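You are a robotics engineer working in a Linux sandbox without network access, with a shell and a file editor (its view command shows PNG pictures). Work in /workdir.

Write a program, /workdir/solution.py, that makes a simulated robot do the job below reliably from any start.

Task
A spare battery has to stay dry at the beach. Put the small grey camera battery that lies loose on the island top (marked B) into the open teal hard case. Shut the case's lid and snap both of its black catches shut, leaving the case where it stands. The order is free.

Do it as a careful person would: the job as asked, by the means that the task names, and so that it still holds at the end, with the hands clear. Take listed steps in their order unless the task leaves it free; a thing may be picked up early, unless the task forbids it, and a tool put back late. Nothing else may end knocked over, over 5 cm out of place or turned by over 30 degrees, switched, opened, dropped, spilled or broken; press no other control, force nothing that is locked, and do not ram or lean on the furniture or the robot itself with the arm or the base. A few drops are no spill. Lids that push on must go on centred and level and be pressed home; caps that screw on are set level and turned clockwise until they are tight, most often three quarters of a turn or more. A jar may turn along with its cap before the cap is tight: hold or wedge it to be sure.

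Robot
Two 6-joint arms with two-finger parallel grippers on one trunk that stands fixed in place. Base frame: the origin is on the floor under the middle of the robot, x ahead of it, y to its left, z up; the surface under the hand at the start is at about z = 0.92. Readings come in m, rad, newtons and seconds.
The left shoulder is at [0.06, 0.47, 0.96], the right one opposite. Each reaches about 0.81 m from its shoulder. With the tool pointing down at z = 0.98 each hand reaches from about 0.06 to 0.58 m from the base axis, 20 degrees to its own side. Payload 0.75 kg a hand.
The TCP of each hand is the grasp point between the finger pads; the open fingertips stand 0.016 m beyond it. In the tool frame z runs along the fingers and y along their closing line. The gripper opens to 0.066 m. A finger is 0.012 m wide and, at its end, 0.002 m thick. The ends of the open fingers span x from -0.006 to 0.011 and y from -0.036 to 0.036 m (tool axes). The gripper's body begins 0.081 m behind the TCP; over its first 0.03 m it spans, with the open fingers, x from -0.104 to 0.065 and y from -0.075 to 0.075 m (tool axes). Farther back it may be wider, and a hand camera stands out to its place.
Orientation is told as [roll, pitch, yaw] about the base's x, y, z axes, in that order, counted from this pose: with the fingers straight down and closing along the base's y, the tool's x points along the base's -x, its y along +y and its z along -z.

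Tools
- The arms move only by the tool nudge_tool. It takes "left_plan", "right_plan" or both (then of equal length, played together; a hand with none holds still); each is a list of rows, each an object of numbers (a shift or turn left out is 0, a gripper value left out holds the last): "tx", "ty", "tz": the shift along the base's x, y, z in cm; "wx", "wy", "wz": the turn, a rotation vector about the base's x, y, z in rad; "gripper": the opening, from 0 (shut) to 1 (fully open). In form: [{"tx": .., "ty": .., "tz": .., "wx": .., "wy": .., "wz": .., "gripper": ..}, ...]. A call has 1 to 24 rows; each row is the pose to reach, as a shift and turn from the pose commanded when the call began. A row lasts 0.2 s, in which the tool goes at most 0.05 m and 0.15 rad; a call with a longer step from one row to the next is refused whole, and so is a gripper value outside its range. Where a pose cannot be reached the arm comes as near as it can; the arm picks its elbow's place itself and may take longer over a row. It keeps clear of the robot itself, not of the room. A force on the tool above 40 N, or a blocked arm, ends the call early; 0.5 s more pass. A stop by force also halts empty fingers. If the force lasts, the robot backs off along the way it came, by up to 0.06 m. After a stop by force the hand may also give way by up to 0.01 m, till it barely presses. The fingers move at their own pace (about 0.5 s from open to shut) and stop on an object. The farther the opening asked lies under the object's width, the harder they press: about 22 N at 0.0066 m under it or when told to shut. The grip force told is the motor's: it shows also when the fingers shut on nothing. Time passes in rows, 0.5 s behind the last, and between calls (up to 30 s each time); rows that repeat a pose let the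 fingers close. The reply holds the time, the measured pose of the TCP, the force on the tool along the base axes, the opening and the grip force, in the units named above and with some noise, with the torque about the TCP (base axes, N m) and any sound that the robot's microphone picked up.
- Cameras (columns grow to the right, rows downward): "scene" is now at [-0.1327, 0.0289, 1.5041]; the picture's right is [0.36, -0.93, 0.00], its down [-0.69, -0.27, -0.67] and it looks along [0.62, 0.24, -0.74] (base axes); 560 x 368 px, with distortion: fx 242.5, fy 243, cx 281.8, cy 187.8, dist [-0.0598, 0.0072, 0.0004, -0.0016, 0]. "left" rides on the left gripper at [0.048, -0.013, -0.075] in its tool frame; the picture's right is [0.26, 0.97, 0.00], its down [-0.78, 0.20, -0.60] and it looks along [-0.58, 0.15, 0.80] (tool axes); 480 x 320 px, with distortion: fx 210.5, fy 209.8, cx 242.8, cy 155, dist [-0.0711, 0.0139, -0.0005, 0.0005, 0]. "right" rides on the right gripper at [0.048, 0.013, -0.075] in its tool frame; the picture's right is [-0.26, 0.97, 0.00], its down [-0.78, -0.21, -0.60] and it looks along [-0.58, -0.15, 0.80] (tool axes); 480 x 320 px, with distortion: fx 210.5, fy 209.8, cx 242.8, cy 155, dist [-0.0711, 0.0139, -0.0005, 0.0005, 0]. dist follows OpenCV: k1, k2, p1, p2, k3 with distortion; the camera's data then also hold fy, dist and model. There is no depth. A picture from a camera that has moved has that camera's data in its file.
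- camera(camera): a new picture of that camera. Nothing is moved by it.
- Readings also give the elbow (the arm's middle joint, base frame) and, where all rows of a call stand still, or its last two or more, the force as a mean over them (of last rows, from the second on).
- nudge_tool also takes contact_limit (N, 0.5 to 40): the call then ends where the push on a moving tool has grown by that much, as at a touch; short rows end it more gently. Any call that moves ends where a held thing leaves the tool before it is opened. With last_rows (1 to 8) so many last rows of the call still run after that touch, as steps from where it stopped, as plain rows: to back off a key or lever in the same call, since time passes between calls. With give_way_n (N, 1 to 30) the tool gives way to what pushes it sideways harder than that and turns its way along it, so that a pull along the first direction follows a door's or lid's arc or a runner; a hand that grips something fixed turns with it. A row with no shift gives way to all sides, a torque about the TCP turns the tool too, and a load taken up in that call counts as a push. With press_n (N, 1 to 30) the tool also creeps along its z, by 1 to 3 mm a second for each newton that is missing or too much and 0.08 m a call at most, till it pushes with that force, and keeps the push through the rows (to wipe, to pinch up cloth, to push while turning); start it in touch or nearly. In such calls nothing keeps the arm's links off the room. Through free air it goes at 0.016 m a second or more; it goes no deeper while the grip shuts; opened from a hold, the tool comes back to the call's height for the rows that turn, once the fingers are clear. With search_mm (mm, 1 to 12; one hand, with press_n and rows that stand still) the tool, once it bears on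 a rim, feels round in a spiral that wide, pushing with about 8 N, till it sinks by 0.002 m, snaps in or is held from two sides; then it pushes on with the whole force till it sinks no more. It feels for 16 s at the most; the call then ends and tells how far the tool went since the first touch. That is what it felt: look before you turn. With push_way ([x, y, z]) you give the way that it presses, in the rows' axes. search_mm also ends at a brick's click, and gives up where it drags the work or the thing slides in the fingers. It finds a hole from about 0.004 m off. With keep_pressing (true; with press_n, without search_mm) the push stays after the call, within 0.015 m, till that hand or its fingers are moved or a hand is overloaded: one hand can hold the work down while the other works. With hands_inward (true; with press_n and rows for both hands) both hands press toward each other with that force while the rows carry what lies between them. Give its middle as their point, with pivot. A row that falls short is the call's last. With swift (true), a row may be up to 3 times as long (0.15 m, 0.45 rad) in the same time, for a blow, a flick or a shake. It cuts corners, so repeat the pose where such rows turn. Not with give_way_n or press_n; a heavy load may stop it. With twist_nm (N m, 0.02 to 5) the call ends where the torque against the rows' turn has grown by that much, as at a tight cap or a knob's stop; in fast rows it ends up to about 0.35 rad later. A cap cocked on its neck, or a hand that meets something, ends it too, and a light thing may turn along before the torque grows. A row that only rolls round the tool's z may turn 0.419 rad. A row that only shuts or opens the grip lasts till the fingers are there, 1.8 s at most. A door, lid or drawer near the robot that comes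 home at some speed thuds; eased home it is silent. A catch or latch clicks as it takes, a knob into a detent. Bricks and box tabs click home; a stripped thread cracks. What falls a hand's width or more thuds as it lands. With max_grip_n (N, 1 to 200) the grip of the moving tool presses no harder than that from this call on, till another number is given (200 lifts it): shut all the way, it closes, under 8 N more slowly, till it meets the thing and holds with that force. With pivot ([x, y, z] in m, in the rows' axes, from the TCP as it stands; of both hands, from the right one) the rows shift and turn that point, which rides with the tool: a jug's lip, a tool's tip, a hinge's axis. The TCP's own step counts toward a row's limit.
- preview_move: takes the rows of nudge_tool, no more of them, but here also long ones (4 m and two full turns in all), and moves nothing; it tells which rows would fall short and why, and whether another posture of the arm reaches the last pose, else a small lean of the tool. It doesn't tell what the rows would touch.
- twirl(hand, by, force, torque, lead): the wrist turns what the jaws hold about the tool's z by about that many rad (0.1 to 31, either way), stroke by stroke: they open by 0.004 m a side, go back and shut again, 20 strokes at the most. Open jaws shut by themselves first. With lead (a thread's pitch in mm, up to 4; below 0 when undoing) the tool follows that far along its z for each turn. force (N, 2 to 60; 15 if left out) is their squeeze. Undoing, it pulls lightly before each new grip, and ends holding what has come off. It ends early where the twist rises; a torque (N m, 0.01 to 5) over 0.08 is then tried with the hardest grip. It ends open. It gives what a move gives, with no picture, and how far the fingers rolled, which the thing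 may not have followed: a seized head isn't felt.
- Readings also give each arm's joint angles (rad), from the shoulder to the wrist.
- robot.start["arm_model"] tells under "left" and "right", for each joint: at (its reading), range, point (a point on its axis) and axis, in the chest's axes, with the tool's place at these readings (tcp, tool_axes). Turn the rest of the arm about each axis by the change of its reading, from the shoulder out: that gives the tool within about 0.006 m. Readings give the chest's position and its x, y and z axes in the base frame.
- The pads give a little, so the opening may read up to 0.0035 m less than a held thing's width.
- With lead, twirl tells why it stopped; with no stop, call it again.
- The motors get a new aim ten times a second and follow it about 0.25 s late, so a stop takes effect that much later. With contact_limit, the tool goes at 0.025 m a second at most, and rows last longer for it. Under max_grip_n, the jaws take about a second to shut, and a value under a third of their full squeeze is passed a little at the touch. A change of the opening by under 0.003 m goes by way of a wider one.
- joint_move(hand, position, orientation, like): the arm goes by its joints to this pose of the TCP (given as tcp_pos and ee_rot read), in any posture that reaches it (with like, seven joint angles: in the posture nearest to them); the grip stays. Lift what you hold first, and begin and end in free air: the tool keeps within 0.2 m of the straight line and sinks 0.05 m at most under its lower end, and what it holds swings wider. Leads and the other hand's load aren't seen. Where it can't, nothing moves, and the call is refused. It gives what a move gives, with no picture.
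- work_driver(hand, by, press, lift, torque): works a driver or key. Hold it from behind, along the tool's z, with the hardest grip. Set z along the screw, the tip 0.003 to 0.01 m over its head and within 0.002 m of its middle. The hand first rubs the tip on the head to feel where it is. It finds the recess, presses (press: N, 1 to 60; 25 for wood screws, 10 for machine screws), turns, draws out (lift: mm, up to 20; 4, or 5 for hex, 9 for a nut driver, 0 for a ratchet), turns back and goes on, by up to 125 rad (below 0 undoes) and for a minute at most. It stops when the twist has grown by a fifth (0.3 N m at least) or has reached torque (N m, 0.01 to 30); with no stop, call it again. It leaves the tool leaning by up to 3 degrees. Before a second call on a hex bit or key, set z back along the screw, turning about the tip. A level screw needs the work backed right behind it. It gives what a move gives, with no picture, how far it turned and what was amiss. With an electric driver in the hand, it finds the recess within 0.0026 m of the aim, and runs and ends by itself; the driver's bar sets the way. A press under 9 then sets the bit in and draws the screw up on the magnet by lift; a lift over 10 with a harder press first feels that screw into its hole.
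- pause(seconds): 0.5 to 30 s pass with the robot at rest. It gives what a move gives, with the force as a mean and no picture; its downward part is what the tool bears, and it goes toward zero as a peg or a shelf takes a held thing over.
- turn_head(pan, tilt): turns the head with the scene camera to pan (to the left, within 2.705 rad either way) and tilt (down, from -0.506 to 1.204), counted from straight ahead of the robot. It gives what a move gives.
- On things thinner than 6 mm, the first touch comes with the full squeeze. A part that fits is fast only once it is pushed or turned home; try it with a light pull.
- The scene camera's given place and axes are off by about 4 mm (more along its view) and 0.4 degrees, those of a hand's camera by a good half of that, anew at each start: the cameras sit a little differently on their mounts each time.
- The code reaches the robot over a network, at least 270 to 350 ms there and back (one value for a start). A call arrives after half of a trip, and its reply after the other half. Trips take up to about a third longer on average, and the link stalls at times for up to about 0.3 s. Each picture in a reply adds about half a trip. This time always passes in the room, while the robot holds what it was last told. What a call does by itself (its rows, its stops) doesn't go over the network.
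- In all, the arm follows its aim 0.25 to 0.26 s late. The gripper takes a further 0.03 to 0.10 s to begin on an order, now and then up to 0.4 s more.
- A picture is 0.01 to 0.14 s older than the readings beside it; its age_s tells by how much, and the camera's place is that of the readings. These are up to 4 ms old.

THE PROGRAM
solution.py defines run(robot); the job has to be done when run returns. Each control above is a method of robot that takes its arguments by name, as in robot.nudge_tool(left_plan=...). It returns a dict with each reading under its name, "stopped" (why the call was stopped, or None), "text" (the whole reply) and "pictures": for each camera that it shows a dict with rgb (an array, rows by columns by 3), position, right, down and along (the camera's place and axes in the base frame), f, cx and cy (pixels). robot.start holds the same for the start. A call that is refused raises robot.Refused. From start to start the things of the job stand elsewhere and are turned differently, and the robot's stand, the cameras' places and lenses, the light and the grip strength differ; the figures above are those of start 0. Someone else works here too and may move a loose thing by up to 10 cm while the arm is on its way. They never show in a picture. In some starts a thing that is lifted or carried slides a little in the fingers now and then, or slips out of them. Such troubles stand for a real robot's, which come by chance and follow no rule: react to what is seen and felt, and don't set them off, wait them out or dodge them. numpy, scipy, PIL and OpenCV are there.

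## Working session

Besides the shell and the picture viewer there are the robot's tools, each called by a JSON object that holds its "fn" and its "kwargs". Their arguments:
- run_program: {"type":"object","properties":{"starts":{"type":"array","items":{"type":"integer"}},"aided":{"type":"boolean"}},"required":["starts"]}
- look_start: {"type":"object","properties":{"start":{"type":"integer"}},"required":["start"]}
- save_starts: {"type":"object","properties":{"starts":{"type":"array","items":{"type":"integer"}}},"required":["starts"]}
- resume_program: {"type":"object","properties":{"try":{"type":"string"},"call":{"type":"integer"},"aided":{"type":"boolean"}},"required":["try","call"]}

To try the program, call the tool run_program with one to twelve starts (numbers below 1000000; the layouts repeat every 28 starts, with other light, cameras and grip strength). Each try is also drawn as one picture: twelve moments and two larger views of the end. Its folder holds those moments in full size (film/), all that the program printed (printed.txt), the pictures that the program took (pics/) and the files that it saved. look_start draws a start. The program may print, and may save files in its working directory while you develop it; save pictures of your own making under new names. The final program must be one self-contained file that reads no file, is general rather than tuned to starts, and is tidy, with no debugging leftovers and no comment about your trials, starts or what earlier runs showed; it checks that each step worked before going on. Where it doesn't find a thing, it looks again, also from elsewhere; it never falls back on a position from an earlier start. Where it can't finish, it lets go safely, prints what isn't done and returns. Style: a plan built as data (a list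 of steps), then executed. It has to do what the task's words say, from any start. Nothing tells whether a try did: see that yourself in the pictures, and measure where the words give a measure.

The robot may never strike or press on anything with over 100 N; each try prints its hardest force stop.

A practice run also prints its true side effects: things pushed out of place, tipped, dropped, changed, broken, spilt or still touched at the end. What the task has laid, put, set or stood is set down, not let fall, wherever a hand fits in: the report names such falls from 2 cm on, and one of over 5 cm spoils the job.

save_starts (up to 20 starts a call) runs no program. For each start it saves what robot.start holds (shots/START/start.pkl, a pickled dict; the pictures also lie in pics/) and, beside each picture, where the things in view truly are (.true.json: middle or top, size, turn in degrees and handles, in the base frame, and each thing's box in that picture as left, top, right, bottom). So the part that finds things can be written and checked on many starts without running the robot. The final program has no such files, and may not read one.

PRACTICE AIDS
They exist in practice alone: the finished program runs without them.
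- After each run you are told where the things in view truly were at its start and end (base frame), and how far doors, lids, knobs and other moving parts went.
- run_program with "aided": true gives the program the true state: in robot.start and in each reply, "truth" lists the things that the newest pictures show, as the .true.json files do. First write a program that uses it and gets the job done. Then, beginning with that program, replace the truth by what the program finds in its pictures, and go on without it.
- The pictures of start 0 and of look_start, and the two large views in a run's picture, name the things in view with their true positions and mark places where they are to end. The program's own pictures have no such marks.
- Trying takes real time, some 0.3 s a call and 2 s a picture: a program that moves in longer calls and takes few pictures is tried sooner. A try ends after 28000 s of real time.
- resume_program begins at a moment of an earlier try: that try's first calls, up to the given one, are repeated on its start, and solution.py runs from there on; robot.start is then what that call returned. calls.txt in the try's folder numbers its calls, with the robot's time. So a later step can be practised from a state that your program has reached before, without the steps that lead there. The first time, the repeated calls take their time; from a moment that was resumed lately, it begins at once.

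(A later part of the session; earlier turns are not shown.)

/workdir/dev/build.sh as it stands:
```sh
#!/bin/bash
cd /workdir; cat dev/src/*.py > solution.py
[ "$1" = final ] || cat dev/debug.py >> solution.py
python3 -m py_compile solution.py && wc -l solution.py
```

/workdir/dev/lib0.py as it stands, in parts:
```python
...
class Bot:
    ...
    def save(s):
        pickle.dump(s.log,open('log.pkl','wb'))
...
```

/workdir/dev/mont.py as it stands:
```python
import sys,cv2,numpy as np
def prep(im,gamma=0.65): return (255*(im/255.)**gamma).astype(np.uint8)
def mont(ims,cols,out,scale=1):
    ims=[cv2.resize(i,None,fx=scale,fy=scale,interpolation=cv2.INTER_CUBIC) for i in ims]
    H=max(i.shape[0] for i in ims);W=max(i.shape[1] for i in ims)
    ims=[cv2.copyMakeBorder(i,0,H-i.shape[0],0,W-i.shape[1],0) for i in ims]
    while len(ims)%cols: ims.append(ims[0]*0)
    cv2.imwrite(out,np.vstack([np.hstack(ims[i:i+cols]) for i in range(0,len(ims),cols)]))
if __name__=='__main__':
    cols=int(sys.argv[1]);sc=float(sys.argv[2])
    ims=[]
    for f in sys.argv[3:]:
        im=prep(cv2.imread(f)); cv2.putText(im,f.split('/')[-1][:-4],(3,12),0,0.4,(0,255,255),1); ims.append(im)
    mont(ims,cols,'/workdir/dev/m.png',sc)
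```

View /workdir/dev/m.png

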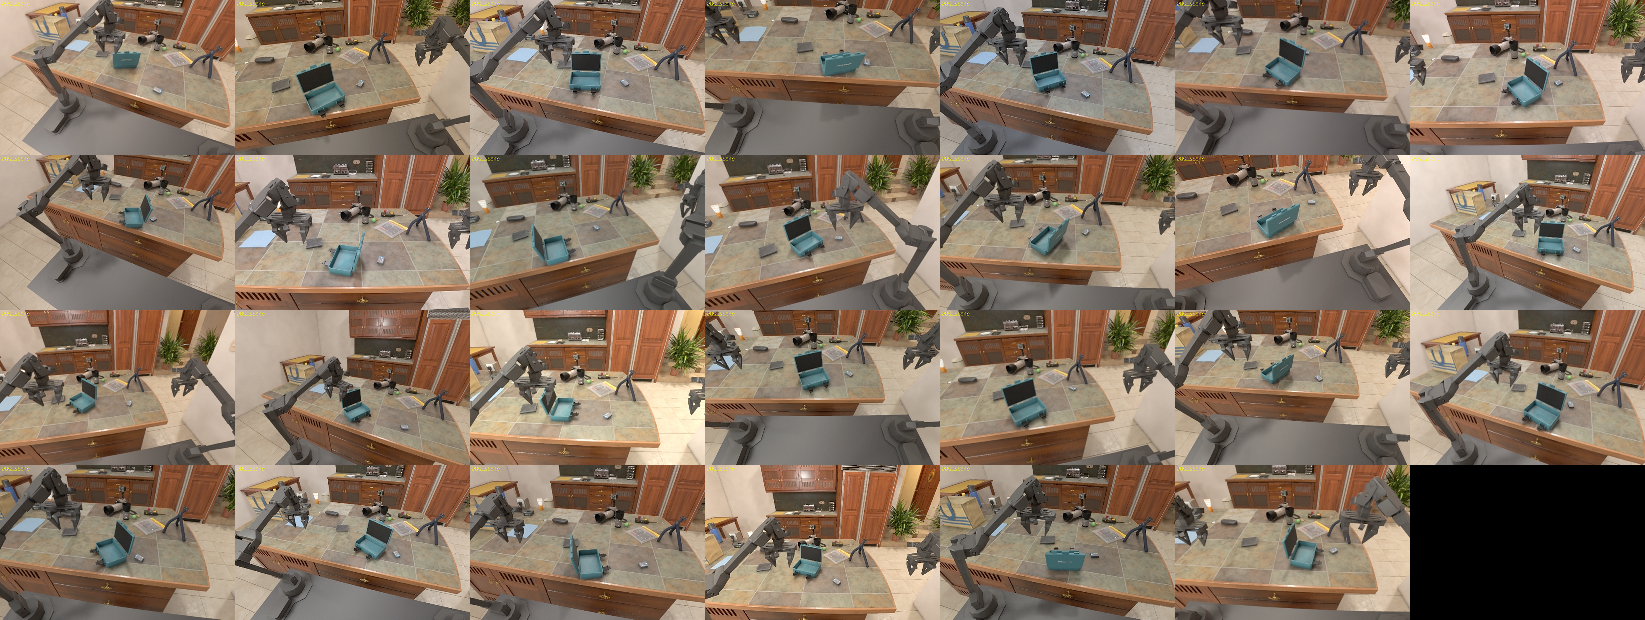

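{"fn": "run_program", "kwargs": {"starts": [1,9,10,27,24,20], "aided": true}}

```text
start 1: the program ran to its end; ended at 71 s after 39 calls; force stops 0; side effects: none; picture: runs/021_start1/film.png
truly, at the start (base frame, m): camera battery middle [0.436, -0.179, 0.929], turned 140.0 degrees; hard case middle [0.346, 0.05, 0.945], turned -69.0 degrees; hard case lid middle [0.433, 0.084, 1.037], turned to 100.4 degrees (shut 0.0, open 120.0); left case catch middle [0.245, 0.069, 0.948], turned to 80.0 degrees (shut 0.0, open 80.0); right case catch middle [0.285, -0.033, 0.948], turned to 80.0 degrees (shut 0.0, open 80.0); wallet middle [0.528, 0.34, 0.929], turned -76.0 degrees; tripod leg middle [0.64, -0.457, 0.95], turned to -0.0 degrees (shut -60.0, open 60.0); tripod leg middle [0.672, -0.442, 0.996], turned to -0.0 degrees (shut -60.0, open 60.0); tripod leg middle [0.705, -0.426, 1.042], turned to -0.0 degrees (shut -60.0, open 60.0); tripod head middle [0.722, -0.434, 1.132], turned to 12.0 degrees (shut -45.0, open 45.0); flexible tripod middle [0.73, -0.422, 1.096], turned -90.0 degrees
truly, at the end (base frame, m): camera battery middle [0.472, -0.146, 0.929], turned -101.0 degrees; hard case middle [0.346, 0.05, 0.945], turned -69.0 degrees; hard case lid middle [0.433, 0.084, 1.037], turned to 100.4 degrees (shut 0.0, open 120.0); left case catch middle [0.245, 0.069, 0.948], turned to 80.0 degrees (shut 0.0, open 80.0); right case catch middle [0.285, -0.033, 0.948], turned to 80.0 degrees (shut 0.0, open 80.0); tripod leg middle [0.719, -0.332, 0.952], turned to 0.0 degrees (shut -60.0, open 60.0); phone middle [0.758, -0.225, 0.925], turned -141.0 degrees; tripod leg middle [0.73, -0.352, 1.002], turned to -0.0 degrees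 (shut -60.0, open 60.0); island top drawer middle [0.476, 0.047, 0.719], slid to 0.0 (shut 0.0, open 0.38); tripod leg middle [0.672, -0.442, 0.996], turned to -0.0 degrees (shut -60.0, open 60.0); power bank middle [0.803, -0.173, 0.931], turned -141.0 degrees; tripod leg middle [0.732, -0.385, 1.046], turned to -0.0 degrees (shut -60.0, open 60.0); dry pouch middle [0.797, -0.221, 0.931]; tripod leg middle [0.705, -0.426, 1.042], turned to -0.0 degrees (shut -60.0, open 60.0); wallet middle [0.528, 0.34, 0.929], turned -76.0 degrees; flexible tripod middle [0.73, -0.422, 1.096], turned -90.0 degrees
truly, parts that move: hard case lid turns from 0 (shut) to 120 (open) degrees: 100.4 at the start, 100.4 to 100.4 on the way, 100.4 at the end; left case catch turns from 0 (shut) to 80 (open) degrees: 80 at the start, 80 to 80 on the way, 80 at the end; right case catch turns from 0 (shut) to 80 (open) degrees: 80 at the start, 80 to 80 on the way, 80 at the end; tripod leg turns from -60 (shut) to 60 (open) degrees: -0 at the start, -0 to -0 on the way, -0 at the end; tripod leg turns from -60 (shut) to 60 (open) degrees: -0 at the start, -0 to -0 on the way, -0 at the end; tripod leg turns from -60 (shut) to 60 (open) degrees: -0 at the start, -0 to -0 on the way, -0 at the end; tripod head turns from -45 (shut) to 45 (open) degrees: 12 at the start, 12 to 12 on the way, 12 at the end; tripod leg turns from -60 (shut) to 60 (open) degrees: 0 at the start, 0 to 0 on the way, 0 at the end
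edge cost 2.3
{'name': 'camera battery', 'centre': [0.472, -0.146, 0.929], 'size': [0.052, 0.036, 0.018], 'yaw': -101.0, 'tilt': 180, 'foot_top_z': [0.92, 0.938]}
#39 cpu 6

start 9: the program ran to its end; ended at 12 s after 8 calls; force stops 0; side effects: none; picture: runs/021_start9/film.png
truly, at the start (base frame, m): camera battery middle [0.621, -0.312, 0.929], turned 14.0 degrees; hard case middle [0.457, 0.016, 0.945], turned 4.0 degrees; hard case lid middle [0.451, 0.108, 1.037], turned to 100.4 degrees (shut 0.0, open 120.0); left case catch middle [0.409, -0.076, 0.948], turned to 80.0 degrees (shut 0.0, open 80.0); right case catch middle [0.519, -0.068, 0.948], turned to 80.0 degrees (shut 0.0, open 80.0)
truly, at the end (base frame, m): camera battery middle [0.621, -0.312, 0.929], turned 14.0 degrees; hard case middle [0.457, 0.016, 0.945], turned 4.0 degrees; hard case lid middle [0.451, 0.108, 1.037], turned to 100.4 degrees (shut 0.0, open 120.0); left case catch middle [0.409, -0.076, 0.948], turned to 80.0 degrees (shut 0.0, open 80.0); right case catch middle [0.519, -0.068, 0.948], turned to 80.0 degrees (shut 0.0, open 80.0)
truly, parts that move: hard case lid turns from 0 (shut) to 120 (open) degrees: 100.4 at the start, 100.4 to 100.4 on the way, 100.4 at the end; left case catch turns from 0 (shut) to 80 (open) degrees: 80 at the start, 80 to 80 on the way, 80 at the end; right case catch turns from 0 (shut) to 80 (open) degrees: 80 at the start, 80 to 80 on the way, 80 at the end
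flip cost inf
#8 Traceback (most recent call last):
  File "solution.py", line 1545, in run
    try: _run(_Rec(robot))
         ~~~~^^^^^^^^^^^^^
  File "solution.py", line 1574, in _collect
    _bi.print(mode,'cost %.1f'%best[0]); _,g,p=best; arm=p.arm
                                         ^^^^^
ValueError: not enough values to unpack (expected 3, got 1)

#8 cpu 2

start 10: the program ran to its end; ended at 67 s after 38 calls; force stops 0; side effects: none; picture: runs/021_start10/film.png
truly, at the start (base frame, m): camera battery middle [0.518, -0.318, 0.929], turned 66.0 degrees; hard case middle [0.504, -0.08, 0.945], turned -63.0 degrees; hard case lid middle [0.586, -0.039, 1.037], turned to 100.4 degrees (shut 0.0, open 120.0); left case catch middle [0.4, -0.071, 0.948], turned to 80.0 degrees (shut 0.0, open 80.0); right case catch middle [0.45, -0.169, 0.948], turned to 80.0 degrees (shut 0.0, open 80.0); wallet middle [0.53, 0.19, 0.929], turned -76.0 degrees
truly, at the end (base frame, m): camera battery middle [0.546, -0.255, 0.946], turned -88.0 degrees; hard case middle [0.504, -0.08, 0.945], turned -63.0 degrees; hard case lid middle [0.586, -0.039, 1.037], turned to 100.4 degrees (shut 0.0, open 120.0); left case catch middle [0.4, -0.071, 0.948], turned to 80.0 degrees (shut 0.0, open 80.0); right case catch middle [0.45, -0.169, 0.948], turned to 80.0 degrees (shut 0.0, open 80.0); phone middle [0.808, -0.375, 0.925], turned -141.0 degrees; island top drawer middle [0.526, -0.103, 0.719], slid to 0.0 (shut 0.0, open 0.38); tripod leg middle [0.779, -0.503, 1.002], turned to -0.0 degrees (shut -60.0, open 60.0); power bank middle [0.852, -0.323, 0.931], turned -141.0 degrees; dry pouch middle [0.847, -0.371, 0.931]; tripod leg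 middle [0.782, -0.535, 1.046], turned to -0.0 degrees (shut -60.0, open 60.0); tripod leg middle [0.722, -0.592, 0.996], turned to -0.0 degrees (shut -60.0, open 60.0); tripod leg middle [0.689, -0.607, 0.95], turned to -0.0 degrees (shut -60.0, open 60.0); tripod leg middle [0.755, -0.576, 1.042], turned to -0.0 degrees (shut -60.0, open 60.0); flexible tripod middle [0.78, -0.572, 1.096], turned -90.0 degrees; tripod leg middle [0.802, -0.571, 1.039], turned to -0.0 degrees (shut -60.0, open 60.0)
truly, parts that move: hard case lid turns from 0 (shut) to 120 (open) degrees: 100.4 at the start, 100.4 to 100.4 on the way, 100.4 at the end; left case catch turns from 0 (shut) to 80 (open) degrees: 80 at the start, 80 to 80 on the way, 80 at the end; right case catch turns from 0 (shut) to 80 (open) degrees: 80 at the start, 80 to 80 on the way, 80 at the end; tripod leg turns from -60 (shut) to 60 (open) degrees: 0 at the start, 0 to 0 on the way, 0 at the end; tripod leg turns from -60 (shut) to 60 (open) degrees: -0 at the start, -0 to -0 on the way, -0 at the end; tripod leg turns from -60 (shut) to 60 (open) degrees: -0 at the start, -0 to -0 on the way, -0 at the end; tripod leg turns from -60 (shut) to 60 (open) degrees: -0 at the start, -0 to -0 on the way, -0 at the end; tripod leg turns from -60 (shut) to 60 (open) degrees: -0 at the start, -0 to -0 on the way, -0 at the end
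end cost 0.8
{'name': 'camera battery', 'centre': [0.546, -0.255, 0.946], 'size': [0.052, 0.036, 0.018], 'yaw': -88.0, 'tilt': 90, 'foot_top_z': [0.92, 0.972]}
#38 cpu 7

start 27: the program ran to its end; ended at 12 s after 8 calls; force stops 0; side effects: none; picture: runs/021_start27/film.png
truly, at the start (base frame, m): camera battery middle [0.53, -0.23, 0.929], turned 125.0 degrees; hard case middle [0.476, -0.036, 0.945], turned -14.0 degrees; hard case lid middle [0.498, 0.054, 1.037], turned to 100.4 degrees (shut 0.0, open 120.0); left case catch middle [0.402, -0.108, 0.948], turned to 80.0 degrees (shut 0.0, open 80.0); right case catch middle [0.509, -0.134, 0.948], turned to 80.0 degrees (shut 0.0, open 80.0); wallet middle [0.6, 0.368, 0.929], turned -76.0 degrees
truly, at the end (base frame, m): camera battery middle [0.53, -0.23, 0.929], turned 125.0 degrees; hard case middle [0.476, -0.036, 0.945], turned -14.0 degrees; hard case lid middle [0.498, 0.054, 1.037], turned to 100.4 degrees (shut 0.0, open 120.0); left case catch middle [0.402, -0.108, 0.948], turned to 80.0 degrees (shut 0.0, open 80.0); right case catch middle [0.509, -0.134, 0.948], turned to 80.0 degrees (shut 0.0, open 80.0); wallet middle [0.6, 0.368, 0.929], turned -76.0 degrees
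truly, parts that move: hard case lid turns from 0 (shut) to 120 (open) degrees: 100.4 at the start, 100.4 to 100.4 on the way, 100.4 at the end; left case catch turns from 0 (shut) to 80 (open) degrees: 80 at the start, 80 to 80 on the way, 80 at the end; right case catch turns from 0 (shut) to 80 (open) degrees: 80 at the start, 80 to 80 on the way, 80 at the end
flip cost inf
#8 Traceback (most recent call last):
  File "solution.py", line 1545, in run
    try: _run(_Rec(robot))
         ~~~~^^^^^^^^^^^^^
  File "solution.py", line 1574, in _collect
    _bi.print(mode,'cost %.1f'%best[0]); _,g,p=best; arm=p.arm
                                         ^^^^^
ValueError: not enough values to unpack (expected 3, got 1)

#8 cpu 2

start 24: the program ran to its end; ended at 45 s after 26 calls; force stops 0; side effects: none; picture: runs/021_start24/film.png
truly, at the start (base frame, m): camera battery middle [0.473, -0.216, 0.929], turned 114.0 degrees; hard case middle [0.417, 0.108, 0.945], turned 17.0 degrees; hard case lid middle [0.39, 0.197, 1.037], turned to 100.4 degrees (shut 0.0, open 120.0); left case catch middle [0.391, 0.008, 0.948], turned to 80.0 degrees (shut 0.0, open 80.0); right case catch middle [0.496, 0.04, 0.948], turned to 80.0 degrees (shut 0.0, open 80.0); wallet middle [0.608, 0.29, 0.929], turned -76.0 degrees; tripod leg middle [0.69, -0.507, 0.95], turned to -0.0 degrees (shut -60.0, open 60.0)
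truly, at the end (base frame, m): camera battery middle [0.372, -0.275, 0.929], turned 140.0 degrees; hard case middle [0.417, 0.108, 0.945], turned 17.0 degrees; hard case lid middle [0.39, 0.197, 1.037], turned to 100.4 degrees (shut 0.0, open 120.0); left case catch middle [0.391, 0.008, 0.948], turned to 80.0 degrees (shut 0.0, open 80.0); right case catch middle [0.496, 0.04, 0.948], turned to 80.0 degrees (shut 0.0, open 80.0); tripod leg middle [0.69, -0.507, 0.95], turned to -0.0 degrees (shut -60.0, open 60.0); island top drawer middle [0.526, -0.003, 0.719], slid to 0.0 (shut 0.0, open 0.38); tripod leg middle [0.722, -0.492, 0.996], turned to -0.0 degrees (shut -60.0, open 60.0); tripod leg middle [0.769, -0.382, 0.952], turned to 0.0 degrees (shut -60.0, open 60.0); tripod leg middle [0.78, -0.402, 1.002], turned to -0.0 degrees (shut -60.0, open 60.0)
truly, parts that move: hard case lid turns from 0 (shut) to 120 (open) degrees: 100.4 at the start, 100.4 to 100.4 on the way, 100.4 at the end; left case catch turns from 0 (shut) to 80 (open) degrees: 80 at the start, 80 to 80 on the way, 80 at the end; right case catch turns from 0 (shut) to 80 (open) degrees: 80 at the start, 80 to 80 on the way, 80 at the end; tripod leg turns from -60 (shut) to 60 (open) degrees: -0 at the start, -0 to -0 on the way, -0 at the end; island top drawer slides from 0 (shut) to 380 (open) mm: 0 at the start, 0 to 0 on the way, 0 at the end; tripod leg turns from -60 (shut) to 60 (open) degrees: -0 at the start, -0 to -0 on the way, -0 at the end; tripod leg turns from -60 (shut) to 60 (open) degrees: 0 at the start, 0 to 0 on the way, 0 at the end; tripod leg turns from -60 (shut) to 60 (open) degrees: -0 at the start, -0 to -0 on the way, -0 at the end
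edge cost 2.6
#26 Traceback (most recent call last):
  File "solution.py", line 1545, in run
    try: _run(_Rec(robot))
         ~~~~^^^^^^^^^^^^^
  File "solution.py", line 1576, in _collect
    arm.glide(backed_off(arm.pose,.04,.02),step=.08); place.survey()
    ~~~~~~~~~^^^^^^^^^^^^^^^^^^^^^^^^^^^^^^^^^^^^^^^
  File "solution.py", line 1504, in g
    r=f(*a,**k); after(r,*a,**k); return r
  File "solution.py", line 1075, in glide
    self.follow([self.posture(next_pose)], step / 2, touching=touching and part == 1)
                 ~~~~~~~~~~~~^^^^^^^^^^^
  File "solution.py", line 1017, in posture
    raise Setback(f"the {self.side} arm does not reach that far")
<run_path>.Setback: the right arm does not reach that far

#26 cpu 5

start 20: the program ran to its end; ended at 46 s after 26 calls; force stops 0; side effects: none; picture: runs/021_start20/film.png
truly, at the start (base frame, m): camera battery middle [0.49, -0.143, 0.929], turned -149.0 degrees; hard case middle [0.525, 0.198, 0.945], turned 145.0 degrees; hard case lid middle [0.471, 0.122, 1.037], turned to 100.4 degrees (shut 0.0, open 120.0); left case catch middle [0.62, 0.238, 0.948], turned to 80.0 degrees (shut 0.0, open 80.0); right case catch middle [0.531, 0.302, 0.948], turned to 80.0 degrees (shut 0.0, open 80.0)
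truly, at the end (base frame, m): camera battery middle [0.413, -0.252, 0.946], turned 166.0 degrees; hard case middle [0.525, 0.198, 0.945], turned 145.0 degrees; hard case lid middle [0.471, 0.122, 1.037], turned to 100.4 degrees (shut 0.0, open 120.0); left case catch middle [0.62, 0.238, 0.948], turned to 80.0 degrees (shut 0.0, open 80.0); right case catch middle [0.531, 0.302, 0.948], turned to 80.0 degrees (shut 0.0, open 80.0); tripod leg middle [0.772, -0.342, 0.996], turned to -0.0 degrees (shut -60.0, open 60.0); tripod leg middle [0.819, -0.232, 0.952], turned to 0.0 degrees (shut -60.0, open 60.0); tripod leg middle [0.805, -0.326, 1.042], turned to -0.0 degrees (shut -60.0, open 60.0); tripod leg middle [0.83, -0.252, 1.002], turned to -0.0 degrees (shut -60.0, open 60.0); tripod leg middle [0.832, -0.285, 1.046], turned to -0.0 degrees (shut -60.0, open 60.0); wallet middle [0.616, 0.44, 0.929], turned -76.0 degrees; flexible tripod middle [0.83, -0.322, 1.096], turned -90.0 degrees; tripod head middle [0.822, -0.334, 1.132], turned to 12.0 degrees (shut -45.0, open 45.0)
truly, parts that move: hard case lid turns from 0 (shut) to 120 (open) degrees: 100.4 at the start, 100.4 to 100.4 on the way, 100.4 at the end; left case catch turns from 0 (shut) to 80 (open) degrees: 80 at the start, 80 to 80 on the way, 80 at the end; right case catch turns from 0 (shut) to 80 (open) degrees: 80 at the start, 80 to 80 on the way, 80 at the end; tripod leg turns from -60 (shut) to 60 (open) degrees: -0 at the start, -0 to -0 on the way, -0 at the end; tripod leg turns from -60 (shut) to 60 (open) degrees: -0 at the start, -0 to -0 on the way, -0 at the end; tripod leg turns from -60 (shut) to 60 (open) degrees: 0 at the start, 0 to 0 on the way, 0 at the end; tripod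 leg turns from -60 (shut) to 60 (open) degrees: -0 at the start, -0 to -0 on the way, -0 at the end; tripod leg turns from -60 (shut) to 60 (open) degrees: -0 at the start, -0 to -0 on the way, -0 at the end
end cost 1.1
#26 Traceback (most recent call last):
  File "solution.py", line 1545, in run
    try: _run(_Rec(robot))
         ~~~~^^^^^^^^^^^^^
  File "solution.py", line 1576, in _collect
    arm.glide(backed_off(arm.pose,.04,.02),step=.08); place.survey()
    ~~~~~~~~~^^^^^^^^^^^^^^^^^^^^^^^^^^^^^^^^^^^^^^^
  File "solution.py", line 1504, in g
    r=f(*a,**k); after(r,*a,**k); return r
  File "solution.py", line 1075, in glide
    self.follow([self.posture(next_pose)], step / 2, touching=touching and part == 1)
                 ~~~~~~~~~~~~^^^^^^^^^^^
  File "solution.py", line 1017, in posture
    raise Setback(f"the {self.side} arm does not reach that far")
<run_path>.Setback: the right arm does not reach that far

#26 cpu 5
```

```bash
cd /workdir && mkdir -p dev/data && cp runs/021_start1/log.pkl dev/data/down1.pkl && cp runs/021_start10/log.pkl dev/data/end10.pkl; dev/build.sh final; python3 dev/mont.py 4 0.85 $(ls runs/021_start1/pics/*.png | tail -4) $(ls runs/021_start10/pics/*.png | tail -4); ls runs/021_start1/pics/*.png runs/021_start10/pics/*.png | cut -d/ -f2,4 | tr '\n' ' '
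```

```text
1464 solution.py
021_start1/000_left.png 021_start1/000_right.png 021_start1/000_scene.png 021_start1/006_left.png 021_start1/007_right.png 021_start1/009_scene.png 021_start1/013_right.png 021_start1/016_right.png 021_start1/037_scene.png 021_start1/041_right.png 021_start1/043_right.png 021_start1/046_right.png 021_start1/048_right.png 021_start10/000_left.png 021_start10/000_right.png 021_start10/000_scene.png 021_start10/006_left.png 021_start10/007_right.png 021_start10/009_scene.png 021_start10/013_right.png 021_start10/016_right.png 021_start10/036_scene.png 021_start10/040_right.png 021_start10/042_right.png 021_start10/045_right.png 021_start10/047_right.png 
```

View /workdir/dev/m.png

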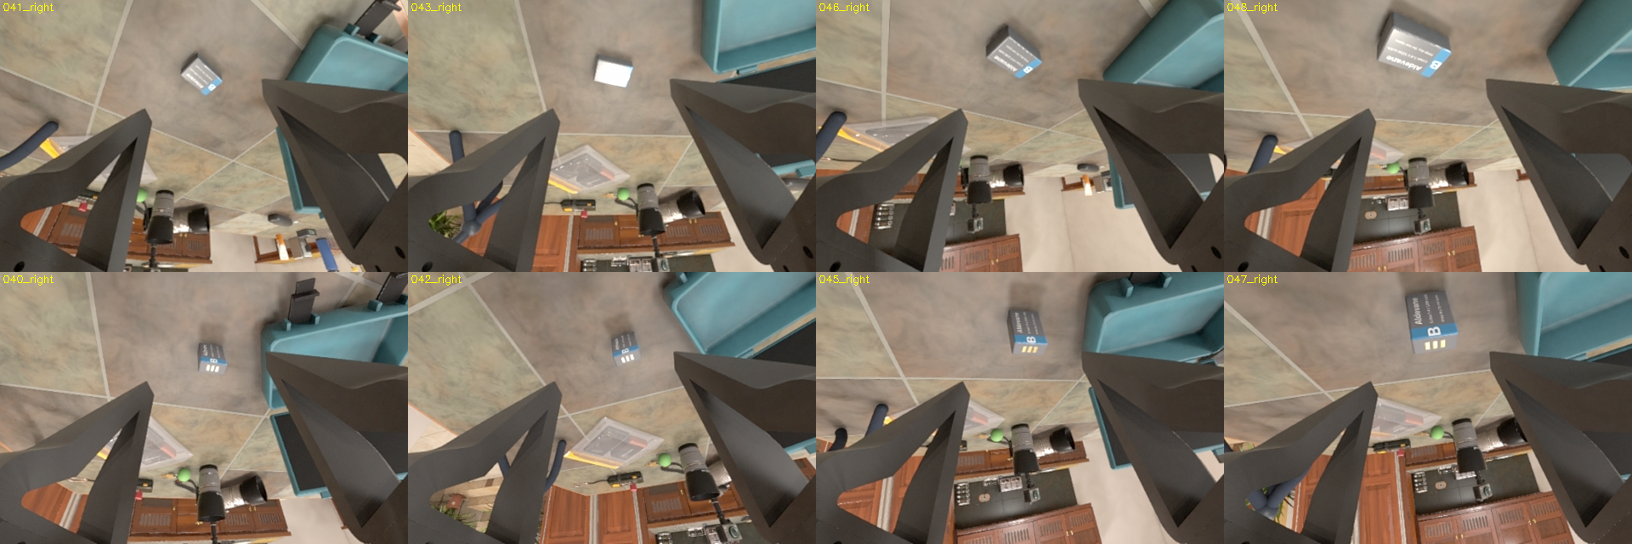

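```bash
cd /workdir && python3 - <<'E'
from PIL import Image
L=[('021_start1/pics/016_right',(150,20,330,170)),('021_start1/pics/048_right',(140,0,320,150)),('021_start10/pics/016_right',(150,20,330,170)),('021_start10/pics/047_right',(150,0,330,150))]
im=Image.new('RGB',(4*432,360))
for i,(f,b) in enumerate(L): im.paste(Image.open('runs/%s.png'%f).convert('RGB').crop(b).resize((432,360),Image.BICUBIC),(i*432,0))
im.save('dev/m.png')
E
```

```text
(no output)
```

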